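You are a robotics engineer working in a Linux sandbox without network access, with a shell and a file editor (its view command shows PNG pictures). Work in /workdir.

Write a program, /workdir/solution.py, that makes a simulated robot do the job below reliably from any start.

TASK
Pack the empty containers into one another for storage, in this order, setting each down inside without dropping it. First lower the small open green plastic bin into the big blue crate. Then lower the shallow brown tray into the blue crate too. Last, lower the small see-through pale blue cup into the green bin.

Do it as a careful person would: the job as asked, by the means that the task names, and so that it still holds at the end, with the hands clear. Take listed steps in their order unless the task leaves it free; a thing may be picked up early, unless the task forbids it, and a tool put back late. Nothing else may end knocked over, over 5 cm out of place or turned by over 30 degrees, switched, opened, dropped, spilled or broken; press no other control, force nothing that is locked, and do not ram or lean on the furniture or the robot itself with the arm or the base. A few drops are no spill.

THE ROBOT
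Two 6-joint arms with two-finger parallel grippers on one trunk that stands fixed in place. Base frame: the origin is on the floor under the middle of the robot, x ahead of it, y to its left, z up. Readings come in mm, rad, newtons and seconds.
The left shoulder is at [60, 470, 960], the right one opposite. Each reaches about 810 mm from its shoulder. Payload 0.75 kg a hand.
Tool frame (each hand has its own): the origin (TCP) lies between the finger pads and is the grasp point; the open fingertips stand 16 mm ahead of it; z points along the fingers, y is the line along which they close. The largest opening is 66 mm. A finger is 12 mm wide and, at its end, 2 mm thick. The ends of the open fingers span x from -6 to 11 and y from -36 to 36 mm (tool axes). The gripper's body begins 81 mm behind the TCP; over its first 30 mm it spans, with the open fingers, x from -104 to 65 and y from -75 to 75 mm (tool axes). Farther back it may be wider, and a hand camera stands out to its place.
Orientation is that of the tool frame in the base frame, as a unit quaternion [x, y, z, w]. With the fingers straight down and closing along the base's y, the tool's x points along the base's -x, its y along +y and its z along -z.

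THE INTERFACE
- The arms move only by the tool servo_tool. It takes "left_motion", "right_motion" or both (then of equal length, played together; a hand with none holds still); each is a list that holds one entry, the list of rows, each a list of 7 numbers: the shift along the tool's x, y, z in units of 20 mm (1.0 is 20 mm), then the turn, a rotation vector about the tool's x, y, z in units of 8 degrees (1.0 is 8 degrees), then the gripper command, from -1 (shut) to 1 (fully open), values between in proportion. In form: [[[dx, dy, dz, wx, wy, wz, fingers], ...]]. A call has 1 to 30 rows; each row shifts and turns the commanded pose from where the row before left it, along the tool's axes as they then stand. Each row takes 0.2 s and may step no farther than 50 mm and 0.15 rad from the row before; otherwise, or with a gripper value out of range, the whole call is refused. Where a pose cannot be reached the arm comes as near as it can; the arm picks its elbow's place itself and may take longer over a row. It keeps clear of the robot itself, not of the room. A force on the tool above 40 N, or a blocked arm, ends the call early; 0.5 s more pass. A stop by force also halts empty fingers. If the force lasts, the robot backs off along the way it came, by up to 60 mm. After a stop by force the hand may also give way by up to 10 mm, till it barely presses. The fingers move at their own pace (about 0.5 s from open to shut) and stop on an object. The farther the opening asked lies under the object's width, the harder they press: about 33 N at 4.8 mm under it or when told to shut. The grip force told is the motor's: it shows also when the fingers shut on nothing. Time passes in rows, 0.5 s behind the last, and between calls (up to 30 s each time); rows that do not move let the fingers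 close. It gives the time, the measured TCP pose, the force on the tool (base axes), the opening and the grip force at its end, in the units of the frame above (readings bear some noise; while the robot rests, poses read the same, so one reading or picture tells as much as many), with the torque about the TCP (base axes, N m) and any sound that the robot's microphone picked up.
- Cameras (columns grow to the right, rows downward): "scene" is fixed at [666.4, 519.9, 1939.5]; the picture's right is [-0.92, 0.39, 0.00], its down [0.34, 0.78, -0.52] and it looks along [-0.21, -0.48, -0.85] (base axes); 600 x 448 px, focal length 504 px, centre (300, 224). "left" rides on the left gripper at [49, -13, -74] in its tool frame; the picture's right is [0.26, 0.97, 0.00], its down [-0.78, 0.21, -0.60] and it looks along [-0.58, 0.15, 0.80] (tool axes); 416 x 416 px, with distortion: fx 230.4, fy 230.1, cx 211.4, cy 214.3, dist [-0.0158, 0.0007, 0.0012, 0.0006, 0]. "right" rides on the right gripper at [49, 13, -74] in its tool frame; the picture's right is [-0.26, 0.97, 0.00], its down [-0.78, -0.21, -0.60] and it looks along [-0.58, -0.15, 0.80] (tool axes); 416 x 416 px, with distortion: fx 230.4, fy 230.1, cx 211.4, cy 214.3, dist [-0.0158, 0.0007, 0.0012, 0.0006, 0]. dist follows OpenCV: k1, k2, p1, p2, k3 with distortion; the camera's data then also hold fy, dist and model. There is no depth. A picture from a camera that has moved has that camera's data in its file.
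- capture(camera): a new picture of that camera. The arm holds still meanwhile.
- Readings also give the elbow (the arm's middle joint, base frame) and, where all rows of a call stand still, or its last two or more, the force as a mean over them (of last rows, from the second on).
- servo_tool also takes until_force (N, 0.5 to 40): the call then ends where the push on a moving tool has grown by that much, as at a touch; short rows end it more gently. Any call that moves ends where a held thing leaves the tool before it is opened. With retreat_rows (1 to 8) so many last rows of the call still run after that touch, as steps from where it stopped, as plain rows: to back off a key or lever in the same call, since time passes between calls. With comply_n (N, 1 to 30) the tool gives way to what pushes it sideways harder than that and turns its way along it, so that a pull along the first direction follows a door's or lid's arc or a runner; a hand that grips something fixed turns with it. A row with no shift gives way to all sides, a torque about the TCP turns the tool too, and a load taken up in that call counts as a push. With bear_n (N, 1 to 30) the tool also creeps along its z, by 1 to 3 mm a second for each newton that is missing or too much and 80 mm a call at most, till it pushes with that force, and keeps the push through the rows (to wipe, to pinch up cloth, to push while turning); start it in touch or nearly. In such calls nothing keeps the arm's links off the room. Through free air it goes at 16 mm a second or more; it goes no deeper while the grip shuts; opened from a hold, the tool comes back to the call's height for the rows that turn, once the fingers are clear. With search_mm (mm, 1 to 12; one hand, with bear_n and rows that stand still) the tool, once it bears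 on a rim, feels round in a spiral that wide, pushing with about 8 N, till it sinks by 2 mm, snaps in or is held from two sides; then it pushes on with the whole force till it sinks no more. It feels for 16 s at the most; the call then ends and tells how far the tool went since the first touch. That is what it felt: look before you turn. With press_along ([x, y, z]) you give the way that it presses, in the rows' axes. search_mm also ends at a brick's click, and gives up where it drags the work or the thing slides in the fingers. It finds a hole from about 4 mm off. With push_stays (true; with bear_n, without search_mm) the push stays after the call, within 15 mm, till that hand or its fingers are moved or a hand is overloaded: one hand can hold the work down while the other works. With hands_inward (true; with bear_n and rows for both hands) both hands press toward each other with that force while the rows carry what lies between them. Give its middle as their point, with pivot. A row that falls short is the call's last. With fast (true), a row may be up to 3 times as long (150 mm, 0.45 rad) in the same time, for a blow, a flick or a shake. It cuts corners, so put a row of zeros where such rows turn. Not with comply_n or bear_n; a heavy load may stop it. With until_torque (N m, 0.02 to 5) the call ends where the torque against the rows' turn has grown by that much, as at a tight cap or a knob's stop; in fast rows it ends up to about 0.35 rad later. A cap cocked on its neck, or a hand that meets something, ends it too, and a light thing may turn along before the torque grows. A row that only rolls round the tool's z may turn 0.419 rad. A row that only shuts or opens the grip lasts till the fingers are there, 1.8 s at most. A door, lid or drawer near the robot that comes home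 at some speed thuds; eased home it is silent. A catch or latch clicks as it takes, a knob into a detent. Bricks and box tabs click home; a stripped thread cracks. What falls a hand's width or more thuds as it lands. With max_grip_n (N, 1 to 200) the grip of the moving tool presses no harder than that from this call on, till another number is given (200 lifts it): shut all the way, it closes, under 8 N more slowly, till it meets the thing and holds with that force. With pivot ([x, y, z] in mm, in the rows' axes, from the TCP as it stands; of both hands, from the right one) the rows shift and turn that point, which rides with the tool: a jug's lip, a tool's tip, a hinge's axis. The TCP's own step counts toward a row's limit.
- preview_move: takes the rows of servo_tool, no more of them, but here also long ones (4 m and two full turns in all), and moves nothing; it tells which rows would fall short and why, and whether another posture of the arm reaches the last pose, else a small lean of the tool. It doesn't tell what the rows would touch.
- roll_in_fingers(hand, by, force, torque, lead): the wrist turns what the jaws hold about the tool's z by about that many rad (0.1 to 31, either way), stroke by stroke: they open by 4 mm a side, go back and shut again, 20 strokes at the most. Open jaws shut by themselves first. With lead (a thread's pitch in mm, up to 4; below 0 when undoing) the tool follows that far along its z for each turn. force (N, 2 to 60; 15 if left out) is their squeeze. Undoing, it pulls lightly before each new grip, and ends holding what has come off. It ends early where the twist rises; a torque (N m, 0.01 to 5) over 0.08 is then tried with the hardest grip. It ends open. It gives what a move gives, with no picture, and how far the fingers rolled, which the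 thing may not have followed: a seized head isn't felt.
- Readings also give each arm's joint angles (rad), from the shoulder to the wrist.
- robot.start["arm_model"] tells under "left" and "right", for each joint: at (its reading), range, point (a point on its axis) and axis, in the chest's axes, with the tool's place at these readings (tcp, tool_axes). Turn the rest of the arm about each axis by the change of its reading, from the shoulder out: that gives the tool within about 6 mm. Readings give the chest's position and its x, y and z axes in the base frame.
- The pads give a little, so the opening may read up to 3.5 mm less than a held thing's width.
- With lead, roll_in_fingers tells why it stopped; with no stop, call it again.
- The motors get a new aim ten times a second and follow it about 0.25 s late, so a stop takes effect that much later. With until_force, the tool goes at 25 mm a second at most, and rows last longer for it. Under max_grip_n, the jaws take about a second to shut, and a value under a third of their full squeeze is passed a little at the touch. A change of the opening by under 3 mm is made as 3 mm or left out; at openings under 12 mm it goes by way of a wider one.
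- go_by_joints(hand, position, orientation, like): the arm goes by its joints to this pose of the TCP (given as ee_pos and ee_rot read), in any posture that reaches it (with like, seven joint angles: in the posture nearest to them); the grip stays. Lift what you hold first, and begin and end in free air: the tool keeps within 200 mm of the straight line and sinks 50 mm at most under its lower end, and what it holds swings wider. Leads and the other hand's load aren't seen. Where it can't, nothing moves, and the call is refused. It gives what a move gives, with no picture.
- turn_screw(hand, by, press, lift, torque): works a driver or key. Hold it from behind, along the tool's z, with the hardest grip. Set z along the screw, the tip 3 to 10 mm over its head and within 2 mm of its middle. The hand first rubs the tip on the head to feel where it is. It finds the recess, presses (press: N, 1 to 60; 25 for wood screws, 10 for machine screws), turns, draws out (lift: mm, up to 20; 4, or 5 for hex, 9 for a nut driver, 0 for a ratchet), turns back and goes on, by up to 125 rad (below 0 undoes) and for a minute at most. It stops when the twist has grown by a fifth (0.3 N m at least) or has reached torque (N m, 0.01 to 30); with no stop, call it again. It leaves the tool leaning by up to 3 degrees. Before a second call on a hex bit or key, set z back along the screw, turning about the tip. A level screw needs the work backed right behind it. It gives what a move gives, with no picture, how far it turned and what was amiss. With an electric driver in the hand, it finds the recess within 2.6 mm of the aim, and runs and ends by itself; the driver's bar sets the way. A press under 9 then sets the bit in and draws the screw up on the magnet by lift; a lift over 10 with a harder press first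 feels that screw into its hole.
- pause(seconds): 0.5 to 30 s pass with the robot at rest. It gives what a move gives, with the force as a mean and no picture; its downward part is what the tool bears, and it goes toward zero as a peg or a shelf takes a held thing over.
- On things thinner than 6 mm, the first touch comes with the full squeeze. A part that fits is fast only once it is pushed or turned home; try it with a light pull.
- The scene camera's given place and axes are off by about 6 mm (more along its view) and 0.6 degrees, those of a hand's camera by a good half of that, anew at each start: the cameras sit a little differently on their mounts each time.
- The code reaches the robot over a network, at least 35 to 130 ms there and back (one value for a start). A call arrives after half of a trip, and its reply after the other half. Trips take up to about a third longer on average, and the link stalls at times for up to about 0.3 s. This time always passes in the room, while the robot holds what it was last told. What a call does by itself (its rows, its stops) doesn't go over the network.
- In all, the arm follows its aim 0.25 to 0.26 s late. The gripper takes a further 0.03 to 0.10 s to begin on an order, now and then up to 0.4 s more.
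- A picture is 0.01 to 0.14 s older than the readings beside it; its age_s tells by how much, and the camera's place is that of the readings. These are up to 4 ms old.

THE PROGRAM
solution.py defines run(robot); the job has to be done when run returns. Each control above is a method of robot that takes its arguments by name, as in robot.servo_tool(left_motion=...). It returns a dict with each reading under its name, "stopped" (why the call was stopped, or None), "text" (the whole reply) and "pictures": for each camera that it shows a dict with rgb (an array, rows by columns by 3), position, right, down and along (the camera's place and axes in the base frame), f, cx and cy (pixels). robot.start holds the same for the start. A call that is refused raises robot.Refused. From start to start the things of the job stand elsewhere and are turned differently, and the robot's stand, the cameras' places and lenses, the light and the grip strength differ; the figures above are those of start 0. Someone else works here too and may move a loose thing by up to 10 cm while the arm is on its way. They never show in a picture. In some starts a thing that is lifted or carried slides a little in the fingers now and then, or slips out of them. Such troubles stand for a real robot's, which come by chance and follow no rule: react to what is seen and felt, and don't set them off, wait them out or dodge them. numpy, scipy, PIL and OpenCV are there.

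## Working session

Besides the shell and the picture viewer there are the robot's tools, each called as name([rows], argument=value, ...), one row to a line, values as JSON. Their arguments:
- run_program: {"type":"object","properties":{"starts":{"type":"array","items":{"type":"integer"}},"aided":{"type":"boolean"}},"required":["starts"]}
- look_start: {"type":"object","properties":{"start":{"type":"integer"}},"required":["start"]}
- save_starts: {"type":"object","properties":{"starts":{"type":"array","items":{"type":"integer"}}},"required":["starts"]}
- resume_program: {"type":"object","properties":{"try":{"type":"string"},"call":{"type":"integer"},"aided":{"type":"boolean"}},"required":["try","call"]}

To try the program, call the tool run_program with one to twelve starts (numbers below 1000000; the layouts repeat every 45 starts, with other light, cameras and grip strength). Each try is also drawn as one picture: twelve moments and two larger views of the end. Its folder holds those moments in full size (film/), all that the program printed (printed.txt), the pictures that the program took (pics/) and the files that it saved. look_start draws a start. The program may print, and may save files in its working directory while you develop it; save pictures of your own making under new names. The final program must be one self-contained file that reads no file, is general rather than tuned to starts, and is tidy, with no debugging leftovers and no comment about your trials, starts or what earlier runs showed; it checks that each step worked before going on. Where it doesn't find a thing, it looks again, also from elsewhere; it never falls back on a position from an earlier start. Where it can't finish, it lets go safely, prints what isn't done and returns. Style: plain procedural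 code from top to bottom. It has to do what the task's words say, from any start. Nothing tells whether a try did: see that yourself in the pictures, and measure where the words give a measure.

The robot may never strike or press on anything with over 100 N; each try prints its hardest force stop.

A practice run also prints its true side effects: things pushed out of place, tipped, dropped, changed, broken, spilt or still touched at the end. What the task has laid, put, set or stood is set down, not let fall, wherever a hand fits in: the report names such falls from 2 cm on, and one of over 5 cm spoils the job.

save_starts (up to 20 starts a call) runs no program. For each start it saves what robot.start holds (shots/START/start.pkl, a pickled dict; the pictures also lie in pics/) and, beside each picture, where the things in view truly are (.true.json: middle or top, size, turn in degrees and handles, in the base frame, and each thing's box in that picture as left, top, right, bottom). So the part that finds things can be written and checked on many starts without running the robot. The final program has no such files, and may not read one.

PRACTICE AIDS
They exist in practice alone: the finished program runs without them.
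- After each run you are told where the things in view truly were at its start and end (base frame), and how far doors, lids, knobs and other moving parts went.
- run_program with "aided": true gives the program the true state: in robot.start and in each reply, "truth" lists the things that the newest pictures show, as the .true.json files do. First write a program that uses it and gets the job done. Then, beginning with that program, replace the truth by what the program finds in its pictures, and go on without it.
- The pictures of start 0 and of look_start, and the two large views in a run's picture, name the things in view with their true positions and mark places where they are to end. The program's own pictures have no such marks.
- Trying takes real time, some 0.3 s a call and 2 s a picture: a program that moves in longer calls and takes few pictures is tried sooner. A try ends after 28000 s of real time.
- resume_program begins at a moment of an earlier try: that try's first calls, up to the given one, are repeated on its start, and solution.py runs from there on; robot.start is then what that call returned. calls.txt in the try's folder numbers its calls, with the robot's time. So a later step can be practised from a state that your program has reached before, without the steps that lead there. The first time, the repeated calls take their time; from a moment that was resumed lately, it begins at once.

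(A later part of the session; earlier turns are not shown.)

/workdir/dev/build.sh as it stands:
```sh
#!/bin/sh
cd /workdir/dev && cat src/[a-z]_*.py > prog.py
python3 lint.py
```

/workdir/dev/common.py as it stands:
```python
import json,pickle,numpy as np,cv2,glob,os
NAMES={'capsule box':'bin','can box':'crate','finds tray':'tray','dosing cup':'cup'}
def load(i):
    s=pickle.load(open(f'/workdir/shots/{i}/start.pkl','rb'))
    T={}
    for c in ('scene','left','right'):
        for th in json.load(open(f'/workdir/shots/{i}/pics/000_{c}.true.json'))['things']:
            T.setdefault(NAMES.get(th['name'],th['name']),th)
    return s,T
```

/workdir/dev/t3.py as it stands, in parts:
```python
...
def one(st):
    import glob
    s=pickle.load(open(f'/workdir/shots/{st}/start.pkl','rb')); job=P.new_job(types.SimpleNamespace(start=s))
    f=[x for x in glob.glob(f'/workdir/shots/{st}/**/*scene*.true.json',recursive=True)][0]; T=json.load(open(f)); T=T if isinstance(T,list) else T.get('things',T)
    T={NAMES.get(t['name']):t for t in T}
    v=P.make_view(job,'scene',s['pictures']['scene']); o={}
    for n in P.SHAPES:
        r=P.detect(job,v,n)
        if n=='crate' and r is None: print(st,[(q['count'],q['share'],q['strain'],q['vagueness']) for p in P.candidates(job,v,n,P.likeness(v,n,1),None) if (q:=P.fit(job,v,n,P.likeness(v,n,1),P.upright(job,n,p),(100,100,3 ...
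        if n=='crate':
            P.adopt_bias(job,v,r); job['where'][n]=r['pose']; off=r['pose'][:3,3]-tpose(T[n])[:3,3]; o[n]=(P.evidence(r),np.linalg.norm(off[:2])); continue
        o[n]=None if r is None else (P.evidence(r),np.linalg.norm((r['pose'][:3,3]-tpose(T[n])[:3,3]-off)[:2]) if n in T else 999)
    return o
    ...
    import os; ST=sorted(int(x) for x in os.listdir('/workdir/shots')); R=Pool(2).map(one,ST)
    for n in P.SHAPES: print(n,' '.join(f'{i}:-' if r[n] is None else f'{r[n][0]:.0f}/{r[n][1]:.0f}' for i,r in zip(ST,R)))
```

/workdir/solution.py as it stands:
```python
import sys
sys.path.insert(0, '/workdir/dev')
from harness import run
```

run_program(starts=[20005,20002,11138,9104,6072], aided=true)

```text
start 20005: the program ran to its end; ended at 205 s after 141 calls; force stops 0; side effects: none; picture: runs/026_start20005/film.png
truly, at the start (base frame, mm): capsule box middle [385.0, -300.0, 935.0], turned -20.0 degrees; can box middle [520.0, 37.0, 994.0], turned -90.0 degrees; finds tray middle [486.0, 359.0, 921.0], turned -51.0 degrees; dosing cup middle [610.0, -321.0, 939.0], turned 157.0 degrees; freshener button middle [618.0, -622.0, 1079.0], slid to -0.0 (shut 0.0, open 4.0); scouring sponge middle [628.0, 349.0, 987.0]; air freshener middle [618.0, -622.0, 989.0], turned -125.0 degrees; dish cloth middle [641.0, 349.0, 953.0], its own corners [[640.0, 397.0, 946.0], [634.0, 391.0, 947.0], [569.0, 376.0, 941.0], [585.0, 381.0, 950.0]], 38% lying open; sponge middle [625.0, 340.0, 928.0]; tap spout middle [731.0, 536.0, 1105.0], turned to -37.0 degrees (shut -37.0, open 20.0)
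truly, at the end (base frame, mm): capsule box middle [540.0, -47.0, 943.0], turned -1.0 degrees; can box middle [520.0, 37.0, 994.0], turned -90.0 degrees; finds tray middle [494.0, 140.0, 925.0], turned -2.0 degrees; dosing cup middle [561.0, -50.0, 951.0], turned 164.0 degrees; freshener button middle [618.0, -622.0, 1079.0], slid to -0.0 (shut 0.0, open 4.0); air freshener middle [618.0, -622.0, 989.0], turned -125.0 degrees; scouring sponge middle [628.0, 349.0, 987.0]; dish cloth middle [641.0, 349.0, 953.0], its own corners [[640.0, 397.0, 946.0], [634.0, 391.0, 947.0], [569.0, 376.0, 941.0], [585.0, 381.0, 950.0]], 38% lying open; sponge middle [625.0, 340.0, 928.0]
truly, parts that move: freshener button slides from 0 (shut) to 4 (open) mm: -0 at the start, -0 to -0 on the way, -0 at the end; tap spout turns from -37 (shut) to 20 (open) degrees: -37 at the start, -37 to -37 on the way, -37 at the end; cold tap turns from 0 (shut) to 90 (open) degrees: 0 at the start, 0 to 0 on the way, 0 at the end; hot tap turns from 0 (shut) to 90 (open) degrees: -0 at the start, -0 to -0 on the way, -0 at the end; room light switch turns from -10 (shut) to 10 (open) degrees: 10 at the start, 10 to 10 on the way, 10 at the end; boiler spur switch turns from -10 (shut) to 10 (open) degrees: 10 at the start, 10 to 10 on the way, 10 at the end
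calls 141 real 262

start 20002: the program ran to its end; ended at 212 s after 142 calls; force stops 0; side effects: none; picture: runs/026_start20002/film.png
truly, at the start (base frame, mm): capsule box middle [401.0, -294.0, 935.0], turned 30.0 degrees; can box middle [520.0, 37.0, 994.0], turned -90.0 degrees; finds tray middle [503.0, 344.0, 921.0], turned -89.0 degrees; dosing cup middle [578.0, -302.0, 939.0], turned -25.0 degrees; freshener button middle [618.0, -622.0, 1079.0], slid to -0.0 (shut 0.0, open 4.0); scouring sponge middle [628.0, 349.0, 987.0]; air freshener middle [618.0, -622.0, 989.0], turned -125.0 degrees; dish cloth middle [641.0, 349.0, 953.0], its own corners [[640.0, 397.0, 946.0], [634.0, 391.0, 947.0], [569.0, 376.0, 941.0], [585.0, 381.0, 950.0]], 38% lying open; sponge middle [625.0, 340.0, 928.0]; tap spout middle [731.0, 536.0, 1105.0], turned to -37.0 degrees (shut -37.0, open 20.0)
truly, at the end (base frame, mm): capsule box middle [536.0, -40.0, 943.0], turned 3.0 degrees; can box middle [520.0, 37.0, 994.0], turned -90.0 degrees; finds tray middle [483.0, 142.0, 925.0], turned 0.0 degrees; dosing cup middle [554.0, -42.0, 951.0], turned -16.0 degrees; freshener button middle [618.0, -622.0, 1079.0], slid to -0.0 (shut 0.0, open 4.0); scouring sponge middle [628.0, 349.0, 987.0]; air freshener middle [618.0, -622.0, 989.0], turned -125.0 degrees; dish cloth middle [641.0, 349.0, 953.0], its own corners [[640.0, 397.0, 946.0], [634.0, 391.0, 947.0], [569.0, 376.0, 941.0], [585.0, 381.0, 950.0]], 38% lying open; sponge middle [625.0, 340.0, 928.0]; tap spout middle [731.0, 536.0, 1105.0], turned to -37.0 degrees (shut -37.0, open 20.0)
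truly, parts that move: freshener button slides from 0 (shut) to 4 (open) mm: -0 at the start, -0 to -0 on the way, -0 at the end; tap spout turns from -37 (shut) to 20 (open) degrees: -37 at the start, -37 to -37 on the way, -37 at the end; cold tap turns from 0 (shut) to 90 (open) degrees: 0 at the start, 0 to 0 on the way, 0 at the end; hot tap turns from 0 (shut) to 90 (open) degrees: -0 at the start, -0 to -0 on the way, -0 at the end; boiler spur switch turns from -10 (shut) to 10 (open) degrees: 10 at the start, 10 to 10 on the way, 10 at the end
calls 142 real 253

start 11138: the program ran to its end; ended at 243 s after 144 calls; force stops 0; side effects: none; picture: runs/026_start11138/film.png
truly, at the start (base frame, mm): capsule box middle [411.0, -661.0, 935.0], turned 83.0 degrees; can box middle [550.0, -257.0, 994.0], turned -179.0 degrees; finds tray middle [498.0, 60.0, 921.0], turned -81.0 degrees; dosing cup middle [586.0, -582.0, 939.0], turned -38.0 degrees
truly, at the end (base frame, mm): capsule box middle [624.0, -289.0, 943.0], turned 86.0 degrees; can box middle [549.0, -257.0, 994.0], turned -179.0 degrees; finds tray middle [455.0, -256.0, 925.0], turned 91.0 degrees; dosing cup middle [628.0, -272.0, 951.0], turned 28.0 degrees
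truly, parts that move: tap spout turns from -37 (shut) to 20 (open) degrees: -37 at the start, -37 to -37 on the way, -37 at the end; cold tap turns from 0 (shut) to 90 (open) degrees: 0 at the start, 0 to 0 on the way, 0 at the end; hot tap turns from 0 (shut) to 90 (open) degrees: -0 at the start, -0 to -0 on the way, -0 at the end; boiler spur switch turns from -10 (shut) to 10 (open) degrees: 10 at the start, 10 to 10 on the way, 10 at the end; freshener button slides from 0 (shut) to 4 (open) mm: -0 at the start, -0 to -0 on the way, -0 at the end
calls 144 real 317

start 9104: the program ran to its end; ended at 206 s after 139 calls; force stops 0; side effects: none; picture: runs/026_start9104/film.png
truly, at the start (base frame, mm): capsule box middle [421.0, -323.0, 935.0], turned 64.0 degrees; can box middle [538.0, 84.0, 994.0], turned 4.0 degrees; finds tray middle [497.0, 439.0, 921.0], turned 168.0 degrees; dosing cup middle [639.0, -209.0, 939.0], turned 95.0 degrees; freshener button middle [668.0, -572.0, 1079.0], slid to -0.0 (shut 0.0, open 4.0); scouring sponge middle [678.0, 399.0, 987.0]; air freshener middle [668.0, -572.0, 989.0], turned -125.0 degrees; sponge middle [675.0, 390.0, 928.0]; dish cloth middle [691.0, 399.0, 953.0], its own corners [[690.0, 447.0, 946.0], [684.0, 441.0, 947.0], [619.0, 426.0, 941.0], [635.0, 431.0, 950.0]], 38% lying open
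truly, at the end (base frame, mm): capsule box middle [523.0, 10.0, 943.0], turned -175.0 degrees; can box middle [538.0, 84.0, 994.0], turned 4.0 degrees; finds tray middle [570.0, 166.0, 925.0], turned -176.0 degrees; dosing cup middle [533.0, 19.0, 951.0], turned 120.0 degrees; freshener button middle [668.0, -572.0, 1079.0], slid to -0.0 (shut 0.0, open 4.0); air freshener middle [668.0, -572.0, 989.0], turned -125.0 degrees; scouring sponge middle [678.0, 399.0, 987.0]
truly, parts that move: freshener button slides from 0 (shut) to 4 (open) mm: -0 at the start, -0 to -0 on the way, -0 at the end; first filling valve turns from 0 (shut) to 90 (open) degrees: -0 at the start, -0 to -0 on the way, -0 at the end; room light switch turns from -10 (shut) to 10 (open) degrees: 10 at the start, 10 to 10 on the way, 10 at the end; tap spout turns from -37 (shut) to 20 (open) degrees: -37 at the start, -37 to -37 on the way, -37 at the end; cold tap turns from 0 (shut) to 90 (open) degrees: 0 at the start, 0 to 0 on the way, 0 at the end; hot tap turns from 0 (shut) to 90 (open) degrees: -0 at the start, -0 to -0 on the way, -0 at the end; boiler spur switch turns from -10 (shut) to 10 (open) degrees: 10 at the start, 10 to 10 on the way, 10 at the end
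calls 139 real 254

start 6072: the program ran to its end; ended at 217 s after 139 calls; force stops 0; side effects: none; picture: runs/026_start6072/film.png
truly, at the start (base frame, mm): capsule box middle [382.0, -361.0, 935.0], turned -81.0 degrees; can box middle [404.0, -17.0, 994.0], turned -7.0 degrees; finds tray middle [440.0, 322.0, 921.0], turned 42.0 degrees; dosing cup middle [589.0, -297.0, 939.0], turned -32.0 degrees; freshener button middle [618.0, -622.0, 1079.0], slid to -0.0 (shut 0.0, open 4.0); scouring sponge middle [628.0, 349.0, 987.0]; air freshener middle [618.0, -622.0, 989.0], turned -125.0 degrees; dish cloth middle [641.0, 349.0, 953.0], its own corners [[640.0, 397.0, 946.0], [634.0, 391.0, 947.0], [569.0, 376.0, 941.0], [585.0, 381.0, 950.0]], 38% lying open; sponge middle [625.0, 340.0, 928.0]; tap spout middle [731.0, 536.0, 1105.0], turned to -37.0 degrees (shut -37.0, open 20.0)
truly, at the end (base frame, mm): capsule box middle [486.0, -68.0, 943.0], turned -97.0 degrees; can box middle [404.0, -17.0, 994.0], turned -7.0 degrees; finds tray middle [313.0, -36.0, 925.0], turned -91.0 degrees; dosing cup middle [492.0, -54.0, 951.0], turned 8.0 degrees; freshener button middle [618.0, -622.0, 1079.0], slid to -0.0 (shut 0.0, open 4.0); air freshener middle [618.0, -622.0, 989.0], turned -125.0 degrees; scouring sponge middle [628.0, 349.0, 987.0]; dish cloth middle [641.0, 349.0, 953.0], its own corners [[640.0, 397.0, 946.0], [634.0, 391.0, 947.0], [569.0, 376.0, 941.0], [585.0, 381.0, 950.0]], 38% lying open; sponge middle [625.0, 340.0, 928.0]
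truly, parts that move: freshener button slides from 0 (shut) to 4 (open) mm: -0 at the start, -0 to -0 on the way, -0 at the end; tap spout turns from -37 (shut) to 20 (open) degrees: -37 at the start, -37 to -37 on the way, -37 at the end; cold tap turns from 0 (shut) to 90 (open) degrees: 0 at the start, 0 to 0 on the way, 0 at the end
calls 139 real 271
```

```bash
cd /workdir/dev && cat inject.json; python3 sm.py $(ls ../runs | tail -1 | cut -c1-3)
```

```text
[]start6072 !!seek [-0.2 -7. 0.5] -0.7799928569554595 5 
  bin r c0 t0 49/38: 44/1 33/1 g2.3 H(-8,-0,0 13/13) T0 
  tray l c3 t21 31/35: 53/.95 42/1 T-0 g2.0 H(6,1,-2 14/13) T-2 
  cup r c5 t10 24/23: 76/1 55/1 g5.0 H(-0,2,3 16/18) T-0
start9104 !!seek [4.2 3.8 0.6] -0.38527014976816076 5 ?bin@r18 
  bin r c40 t30 10/27: 43/1 22/.92 g2.2 H(-2,4,0 30/31) T-2 
  tray l c1 t0 30/31: 57/.98 44/1 T-1 g2.0 H(0,-0,-2 10/9) T-3 
  cup r c15 t34 19/26: 59/1 56/.97 g6.8 H(2,-1,-2 15/23) T-1
start11138 !!seek [0.4 2.2 0.7] -0.6150110130251107 9 
  bin r c0 t0 59/37: 44/1 33/1 g2.0 H(-1,-3,3 12/12) T1 
  tray r c64 t24 30/33: 41/1 40/.98 T1 g2.0 H(-4,-2,-1 16/18) T-2 
  cup r c2 t13 30/27: 71/1 58/1 g4.4 H(2,-1,2 16/18) T-0
start20002 !!seek [-1.4 3.6 1.1] 2.497678976095983 5 ?bin@r18 
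  bin r c4 t21 31/35: 27/.93 25/1 g2.4 H(7,-4,3 9/8) T0 
  tray l c2 t15 32/35: 48/1 38/.97 T-1 g2.0 H(-10,-3,0 12/11) T-1 
  cup r c6 t26 28/26: 63/.99 55/.97 g5.6 H(10,-5,-2 14/20) T-0
start20005 !!seek [-0.4 0.2 1.5] -1.8129514320510793 5 ?bin@r18 
  bin r c3 t15 30/35: 32/1 29/1 g2.0 H(-3,1,2 12/12) T0 
  tray l c3 t15 33/37: 49/1 42/1 T-1 g2.0 H(3,3,-3 12/14) T-3 
  cup r c6 t23 28/27: 66/.98 61/.96 g5.4 H(-0,-2,-1 17/22) T-1
```

run_program(starts=[7081,1003,3027,8096], aided=true)

```text
start 7081: the program ran to its end; ended at 195 s after 118 calls; force stops 1, the hardest at 40 N; side effects: none; picture: runs/027_start7081/film.png
truly, at the start (base frame, mm): capsule box middle [464.0, -365.0, 935.0], turned 8.0 degrees; can box middle [523.0, -76.0, 994.0], turned 93.0 degrees; finds tray middle [457.0, 312.0, 921.0], turned 87.0 degrees; dosing cup middle [647.0, -443.0, 939.0], turned 166.0 degrees; freshener button middle [668.0, -672.0, 1079.0], slid to -0.0 (shut 0.0, open 4.0); scouring sponge middle [678.0, 299.0, 987.0]
truly, at the end (base frame, mm): capsule box middle [568.0, -142.0, 943.0], turned -2.0 degrees; can box middle [523.0, -76.0, 994.0], turned 93.0 degrees; finds tray middle [537.0, 17.0, 925.0], turned 8.0 degrees; dosing cup middle [578.0, -149.0, 951.0], turned 159.0 degrees; freshener button middle [668.0, -672.0, 1079.0], slid to -0.0 (shut 0.0, open 4.0); air freshener middle [668.0, -672.0, 989.0], turned -125.0 degrees
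truly, parts that move: freshener button slides from 0 (shut) to 4 (open) mm: -0 at the start, -0 to -0 on the way, -0 at the end; second filling valve turns from 0 (shut) to 90 (open) degrees: -0 at the start, -0 to -0 on the way, -0 at the end; tap spout turns from -37 (shut) to 20 (open) degrees: -37 at the start, -37 to -37 on the way, -37 at the end; boiler spur switch turns from -10 (shut) to 10 (open) degrees: 10 at the start, 10 to 10 on the way, 10 at the end; cold tap turns from 0 (shut) to 90 (open) degrees: 0 at the start, 0 to 0 on the way, 0 at the end
Setback in pack: stopped in row 12 (left hand): the force on the tool passed its limit at 40 N (the readings are from after the st
calls 118 real 238

start 1003: the program ran to its end; ended at 212 s after 134 calls; force stops 0; side effects: none; picture: runs/027_start1003/film.png
truly, at the start (base frame, mm): capsule box middle [401.0, -357.0, 935.0], turned 139.0 degrees; can box middle [492.0, 46.0, 994.0], turned 87.0 degrees; finds tray middle [501.0, 352.0, 921.0], turned -70.0 degrees; dosing cup middle [573.0, -397.0, 939.0], turned 51.0 degrees; freshener button middle [618.0, -622.0, 1079.0], slid to -0.0 (shut 0.0, open 4.0); scouring sponge middle [628.0, 349.0, 987.0]; air freshener middle [618.0, -622.0, 989.0], turned -125.0 degrees; dish cloth middle [641.0, 349.0, 953.0], its own corners [[640.0, 397.0, 946.0], [634.0, 391.0, 947.0], [569.0, 376.0, 941.0], [585.0, 381.0, 950.0]], 38% lying open; sponge middle [625.0, 340.0, 928.0]; tap spout middle [731.0, 536.0, 1105.0], turned to -37.0 degrees (shut -37.0, open 20.0)
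truly, at the end (base frame, mm): capsule box middle [511.0, -38.0, 943.0], turned 177.0 degrees; can box middle [492.0, 46.0, 994.0], turned 87.0 degrees; finds tray middle [466.0, 151.0, 925.0], turned -4.0 degrees; dosing cup middle [529.0, -46.0, 951.0], turned 54.0 degrees; freshener button middle [618.0, -622.0, 1079.0], slid to -0.0 (shut 0.0, open 4.0); scouring sponge middle [628.0, 349.0, 987.0]; air freshener middle [618.0, -622.0, 989.0], turned -125.0 degrees; dish cloth middle [641.0, 349.0, 953.0], its own corners [[640.0, 397.0, 946.0], [634.0, 391.0, 947.0], [569.0, 376.0, 941.0], [585.0, 381.0, 950.0]], 38% lying open; sponge middle [625.0, 340.0, 928.0]
truly, parts that move: freshener button slides from 0 (shut) to 4 (open) mm: -0 at the start, -0 to -0 on the way, -0 at the end; tap spout turns from -37 (shut) to 20 (open) degrees: -37 at the start, -37 to -37 on the way, -37 at the end; first filling valve turns from 0 (shut) to 90 (open) degrees: -0 at the start, -0 to -0 on the way, -0 at the end; cold tap turns from 0 (shut) to 90 (open) degrees: 0 at the start, 0 to 0 on the way, 0 at the end; hot tap turns from 0 (shut) to 90 (open) degrees: -0 at the start, -0 to -0 on the way, -0 at the end; boiler spur switch turns from -10 (shut) to 10 (open) degrees: 10 at the start, 10 to 10 on the way, 10 at the end
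Setback in pack: the fingers came down on something
calls 134 real 265

start 3027: the program ran to its end; ended at 198 s after 119 calls; force stops 0; side effects: none; picture: runs/027_start3027/film.png
truly, at the start (base frame, mm): capsule box middle [452.0, -322.0, 935.0], turned 74.0 degrees; can box middle [502.0, 30.0, 994.0], turned -3.0 degrees; finds tray middle [412.0, 363.0, 921.0], turned 80.0 degrees; dosing cup middle [593.0, -294.0, 939.0], turned -13.0 degrees; freshener button middle [618.0, -622.0, 1079.0], slid to -0.0 (shut 0.0, open 4.0); scouring sponge middle [628.0, 349.0, 987.0]; air freshener middle [618.0, -622.0, 989.0], turned -125.0 degrees; dish cloth middle [641.0, 349.0, 953.0], its own corners [[640.0, 397.0, 946.0], [634.0, 391.0, 947.0], [569.0, 376.0, 941.0], [585.0, 381.0, 950.0]], 38% lying open; sponge middle [625.0, 340.0, 928.0]; tap spout middle [731.0, 536.0, 1105.0], turned to -37.0 degrees (shut -37.0, open 20.0)
truly, at the end (base frame, mm): capsule box middle [567.0, -8.0, 943.0], turned 69.0 degrees; can box middle [502.0, 30.0, 994.0], turned -3.0 degrees; finds tray middle [403.0, 85.0, 925.0], turned -93.0 degrees; dosing cup middle [571.0, -21.0, 951.0], turned 2.0 degrees; freshener button middle [618.0, -622.0, 1079.0], slid to -0.0 (shut 0.0, open 4.0); air freshener middle [618.0, -622.0, 989.0], turned -125.0 degrees; scouring sponge middle [628.0, 349.0, 987.0]; dish cloth middle [641.0, 349.0, 953.0], its own corners [[640.0, 397.0, 946.0], [634.0, 391.0, 947.0], [569.0, 376.0, 941.0], [585.0, 381.0, 950.0]], 38% lying open; sponge middle [625.0, 340.0, 928.0]; tap spout middle [731.0, 536.0, 1105.0], turned to -37.0 degrees (shut -37.0, open 20.0)
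truly, parts that move: freshener button slides from 0 (shut) to 4 (open) mm: -0 at the start, -0 to -0 on the way, -0 at the end; tap spout turns from -37 (shut) to 20 (open) degrees: -37 at the start, -37 to -37 on the way, -37 at the end; cold tap turns from 0 (shut) to 90 (open) degrees: 0 at the start, 0 to 0 on the way, 0 at the end
calls 119 real 267

start 8096: the program ran to its end; ended at 209 s after 131 calls; force stops 0; side effects: none; picture: runs/027_start8096/film.png
truly, at the start (base frame, mm): capsule box middle [395.0, -343.0, 935.0], turned -119.0 degrees; can box middle [470.0, 87.0, 994.0], turned -90.0 degrees; finds tray middle [377.0, 368.0, 921.0], turned 0.0 degrees; dosing cup middle [563.0, -236.0, 939.0], turned 18.0 degrees; freshener button middle [568.0, -572.0, 1079.0], slid to -0.0 (shut 0.0, open 4.0); air freshener middle [568.0, -572.0, 989.0], turned -125.0 degrees; scouring sponge middle [578.0, 399.0, 987.0]; dish cloth middle [591.0, 399.0, 953.0], its own corners [[590.0, 447.0, 946.0], [584.0, 441.0, 947.0], [519.0, 426.0, 941.0], [535.0, 431.0, 950.0]], 38% lying open; sponge middle [575.0, 390.0, 928.0]; tap spout middle [681.0, 586.0, 1105.0], turned to -37.0 degrees (shut -37.0, open 20.0); lid middle [632.0, 303.0, 997.0], turned -100.0 degrees; liner pack middle [705.0, -505.0, 1099.0]; caddy lid middle [715.0, -500.0, 1080.0], turned -122.0 degrees; pine oil bottle middle [632.0, 303.0, 959.0], turned -100.0 degrees
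truly, at the end (base frame, mm): capsule box middle [477.0, 24.0, 943.0], turned -91.0 degrees; can box middle [470.0, 87.0, 994.0], turned -90.0 degrees; finds tray middle [428.0, 187.0, 925.0], turned -178.0 degrees; dosing cup middle [477.0, 46.0, 951.0], turned 61.0 degrees; freshener button middle [568.0, -572.0, 1079.0], slid to -0.0 (shut 0.0, open 4.0); air freshener middle [568.0, -572.0, 989.0], turned -125.0 degrees; scouring sponge middle [578.0, 399.0, 987.0]; dish cloth middle [591.0, 399.0, 953.0], its own corners [[590.0, 447.0, 946.0], [584.0, 441.0, 947.0], [519.0, 426.0, 941.0], [535.0, 431.0, 950.0]], 38% lying open; sponge middle [575.0, 390.0, 928.0]; lid middle [632.0, 303.0, 997.0], turned -100.0 degrees; liner pack middle [705.0, -505.0, 1099.0]; caddy lid middle [715.0, -500.0, 1080.0], turned -122.0 degrees; pine oil bottle middle [632.0, 303.0, 959.0], turned -100.0 degrees
truly, parts that move: freshener button slides from 0 (shut) to 4 (open) mm: -0 at the start, -0 to -0 on the way, -0 at the end; tap spout turns from -37 (shut) to 20 (open) degrees: -37 at the start, -37 to -37 on the way, -37 at the end; boiler spur switch turns from -10 (shut) to 10 (open) degrees: 10 at the start, 10 to 10 on the way, 10 at the end
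Setback in pack: it is not where it was
calls 131 real 283
```

```bash
cd /workdir/dev && N=$(ls ../runs | tail -1 | cut -c1-3); python3 sm.py $N; for k in 7081 1003 3027; do echo == $k; grep -B7 -A5 "^SAY" ../runs/${N}_start$k/dev.txt | cut -c1-170; done
```

```text
start1003 
  bin r c2 t6 31/35: 39/1 33/1 g2.0 H(0,-0,4 18/19) >(0,-2,0 18) T2 
  tray l c3 t24 31/37: 51/.96 34/.94 T-0 g2.0 H(-6,-2,1 3/3) >(-1,-2,-1 3) T-0 
  cup r c5 t20 29/28: 66/.99 54/1 T24 !!pack: the fingers came down on something 
  cup r c5 t23 28/27: 66/.99 63/.97 g3.6 H(6,2,6 15/16) >(4,6,6 16) T0
start3027 
  bin r c5 t27 27/36: 39/1 34/1 g2.1 H(1,-0,4 13/13) >(-2,0,3 13) T2 
  tray l c1 t3 31/30: 42/.98 34/1 T-3 g1.9 H(2,-2,1 21/21) T1 
  cup r c14 t31 22/20: 58/1 54/.96 g4.5 H(4,-0,2 16/23) T0
start7081 
  bin r c4 t27 29/38: 42/.91 29/1 g2.1 H(-0,-1,5 6/6) T4 
  tray l c24 t21 20/32: 46/1 30/1 T0 g1.8 H(-2,0,-2 15/17) >(-1,0,-1 14) T-1 !!pack: stopped in row 12 (left hand): the force on the tool passed its limit at 40 N (the readin 
  cup r c2 t11 32/28: 66/.99 52/.99 g1.8 H(5,2,6 14/15) T1
start8096 
  bin r c3 t18 29/33: 35/1 31/.97 g2.1 H(3,1,4 15/15) >(-1,-5,2 13) T2 
  tray l c3 t0 33/28: 44/.98 33/1 T-2 g2.1 H(-0,-5,1 24/24) >(-2,-3,1 23) T-1 
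  cup r c9 t34 25/25: 64/.97 39/1 !!pack: it is not where it was 
  cup r c9 t34 25/23: 62/.99 58/.99 g4.9 H(6,1,7 13/16) T2
== 7081
#76 t114.9 l to [449.  -1. 932.] err [ 0.6 -1.3  3.7] rot [-0.5 -0.2  0.2] F [ 19. -21.  14.] gap 2.1 span 581 
#77 t115.9 l to [450.  -2. 930.] err [ 0.4 -0.5  6. ] rot [-0.4 -0.2  0.2] F [ 11. -12.  14.] gap 2.1 span 580 
#78 t116.7 l to [450.  -3. 946.] err [-1.4  1.7 -9. ] rot [ 0.5  0.4 -0.2] F [-20.  21.  -6.] gap 1.8 span 581 
  touch at -1.3747576518219375
#79 fingers 22.0 -> 22.0
#80 t119.2 l to [451.  -7. 972.] err [ 0.4  1.5 -2.8] rot [0.3 0.3 0.1] F [-12.  14.  -5.] gap 22.0 span 590 
#81 t122.1 l to [ 449.    7. 1123.] err [  3.2 -11.1 -50.5] rot [6.7 2.  0.1] F [-25.  25. -15.] gap 22.0 span 597 stopped in row 12 (left hand): the force on the tool pa
SAY Setback in pack: stopped in row 12 (left hand): the force on the tool passed its limit at 40 N (the readings are from after the stop); the commanded pose is now the m
== pack tray
== locate tray
#82 t123.8 l to [ 445.    4. 1108.] err [  4.4  -5.  -25.1] rot [1.5 1.3 0.1] F [ 12. -12.   2.] gap 22.0 span 597 
#83 t126.0 l to [ 433.   16. 1125.] err [-1.9  0.8  3.9] rot [-0.2 -0.   0.2] F [ 24. -23.  14.] gap 22.0 span 581 
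#84 t128.6 l to [ 440.  125. 1140.] err [-0.6 -2.   3.5] rot [-0.8 -0.5 -0.7] F [ 20. -18.  14.] gap 65.8 span 573 
== 1003
#93 view23 right 
    cup n54 s1.00 st0.2 ev54 [ 577.5 -394.4  912.6] est-true [5.8 1.8 4.1] yaw -51
#94 t150.9 r to [ 546. -386.  998.] err [-1.   0.6  0.7] rot [ 0.1 -0.5  0.1] F [ 2.  0. -3.] gap 35.9 span 490 
#95 t152.1 r to [ 547. -386.  984.] err [ 0.3  0.6 12.1] rot [ 0.1 -1.1  0.1] F [2. 0. 4.] gap 35.9 span 489 
#96 t153.3 r to [ 547. -386.  982.] err [-0.3  0.2  5.1] rot [-0.1 -0.5 -0.1] F [ 3. -1.  7.] gap 35.9 span 486 
#97 t154.1 r to [ 546. -386.  999.] err [-1.8  0.1 -8.9] rot [-0.1  0.6  0.3] F [-16.  -1.  -6.] gap 35.9 span 488 
  touch at 24.836061150383102
SAY Setback in pack: the fingers came down on something
== pack cup
== locate cup
#98 t155.5 r to [ 544. -386. 1026.] err [ 0.2  0.6 -7.3] rot [ 0.2  1.  -0. ] F [-10.  -1.  -8.] gap 35.9 span 505 
#99 t157.6 r to [ 544. -386. 1126.] err [-2.8 -0.4  9.6] rot [ 0.1 -1.1  0.1] F [-22.  -1. -14.] gap 35.9 span 563 
#100 t160.2 r to [ 522. -414. 1140.] err [ 0.7 -0.8  0.4] rot [-0.1  0.1 -0.1] F [-25.  -4. -18.] gap 66.0 span 582 
== 3027
```

```bash
cd /workdir/dev && sed 's/for n in P.SHAPES:$/for n in ("crate",):/; s/for n in P.SHAPES: print/for n in ("crate",): print/' t3.py > t35.py && OMP_NUM_THREADS=1 python3 t35.py; ./build.sh && cp prog.py ../solution.py && cat inject.json && sed -n 920,1020p ../solution.py
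```

```text
crate 96/8 96/5 94/3 76/10 94/13 94/1 96/4 78/7 96/10 91/20 76/7 96/9 88/5 94/9 96/7 96/6 94/3 91/4 94/8 96/6 94/7 73/7 96/2 86/8 96/9 96/8 34/13 96/8 74/18 78/3 36/10 94/12 96/6 88/8 86/9 56/4 96/7 96/2 96/8 89/19 68/3 96/9 96/10 88/9 94/12 96/4 89/11 56/3 94/16 81/16 84/7 96/17 94/13 96/7 96/3 96/7 96/3 96/4 69/18 92/4 96/13 96/12 96/12 96/6 51/7 96/10 86/2 96/10 81/6 84/2 86/11 96/7 86/15 96/7 88/12 96/5 96/2 78/3 91/5 88/12 88/17 96/17 94/9 61/11 80/4 88/10 94/2 91/5 96/6 76/14 96/10 96/3 76/16 71/7 96/12 77/19 43/10 96/7 88/2 78/16 96/7 94/14 88/6 91/13 84/6 91/3 96/7 96/10 96/8 94/3 94/2 91/19 84/8 96/8 96/7 94/1 88/7 94/6 96/10 96/19 96/6 96/4 71/14 91/3 96/5 91/6 87/19 56/9 80/7 94/10 96/4 91/6 59/8 78/9 96/12
[]# ---------------------------------------------------------------- the job

def look_pose(job, side, point, height=1140.0, slant=16):
    """A high pose whose camera sees the point clear of the fingers, about so many degrees from straight down."""
    out = point - SHOULDER[side]
    heading = np.arctan2(out[1], out[0])
    slants = np.radians(np.arange(4, 74, 2))
    tools = leaning(vectors(0, 0, height + 0 * slants), heading, slants - np.radians(16))
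    eye = (tools @ job['mount'][side])[:, :3, 3]
    back = (eye[:, 2] - point[2]) * np.tan(slants)
    tools = nudged(tools, (point - eye - back[:, None] * unit(out * (1, 1, 0))) * (1, 1, 0))
    radius = (tools[:, :3, 3] - SHOULDER[side]) @ unit(out * (1, 1, 0))
    costs = np.abs(np.degrees(slants) - slant) + np.maximum(230 - radius, 0)
    costs += 2 * arm_cost(job, side, tools, WIDE_OPEN, [])
    return tools[costs.argmin()], costs.min()


def look_at(job, side, point, **how):
    travel(job, side, look_pose(job, side, point, **how)[0])
    return take_view(job, side)


def crate_views(job, side, foot, slants):
    return [look_at(job, side, foot + 130 * UP, height=1190.0, slant=slant) for slant in slants]


def seek_crate(job):
    """Find the crate with the hands' cameras. Each picture shows only a part of it, so several have to agree."""
    def agreement(pose):
        return sum(evidence(best_fit(job, view, 'crate', pose, FIXED)) for view in views)

    views, results = [], []
    for y in (0, -250, 250):
        more = [view for side in SIDES for view in crate_views(job, side, vectors(500, y, WORKTOP), (60, 35))]
        views += more
        results += [best_fit(job, view, 'crate', pose, LOOSE) for view in more
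                    for pose in candidates(job, view, 'crate', likeness(view, 'crate', 1), None)]
        best = max((result['pose'] for result in results if evidence(result) > 15), key=agreement, default=None)
        if best is not None and agreement(best) > 125:
            job['where']['crate'] = best
            return True
    return False


def find_crate(job):
    """Find the crate with the scene camera, whose picture then sets the common frame, or else with the hands'."""
    view = take_view(job, 'scene')
    result = detect(job, view, 'crate')
    if result is None:
        return seek_crate(job)
    adopt_bias(job, view, result)
    job['where']['crate'] = result['pose']
    for name in GOES_INTO:
        observe(job, view, name)
    return True


def calibrate(job, side):
    """Learn from the fingers how this hand's camera sits, and from the crate how far the arm's readings are off."""
    first = make_view(job, side, job['robot'].start['pictures'][side])
    for slants in ((60, 35), (48, 25)):
        views = crate_views(job, side, job['where']['crate'][:3, 3], slants)
        if (observe(job, take_view(job, 'scene'), 'crate') or 0) > 6:
            continue
        find_mount(job, [first, *views])
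        done = False
        for view in views:
            result = best_fit(job, view, 'crate', job['where']['crate'], FIXED, reaches=(50, 32, 20, 12, 8, 5, 4))
            if evidence(result, 0.4) > 16:
                adopt_bias(job, view, result)
                done = True
        if done:
            return True
    return False


def locate(job, name):
    """See the thing from nearby: where it is thought to be, else where the scene camera shows it, else anywhere."""
    def seen_near(point):
        costs = {side: look_pose(job, side, point)[1] + 12 * (side in job['parked']) for side in SIDES}
        sides = [side for side in sorted(SIDES, key=costs.get) if costs[side] < min(costs.values()) + 30]
        return any(observe(job, look_at(job, side, point), name) is not None for side in sides)

    if name in job['where'] and seen_near(job['where'][name][:3, 3] + 20 * UP):
        return True
    job['where'].pop(name, None)
    if observe(job, take_view(job, 'scene'), name) is not None and seen_near(job['where'][name][:3, 3] + 20 * UP):
        return True
    crate = job['where']['crate'][:3, 3]
    toward = 1 if name == 'tray' else -1
    for y in (330, 520, 0, -330, -520):
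        for x in (50, -130):
            job['where'].pop(name, None)
            if seen_near(crate + (x, y * toward, 20)):
                return seen_near(job['where'][name][:3, 3] + 20 * UP)
    return False


def pick(job, name, plan):
    side, grasp, pose = plan['side'], plan['grasp'], job['where'][name]
    way = way_up(job, side, pose @ grasp, WIDE_OPEN, np.zeros((0, 3)), obstacles(job, name, pose[:3, 3]),
```

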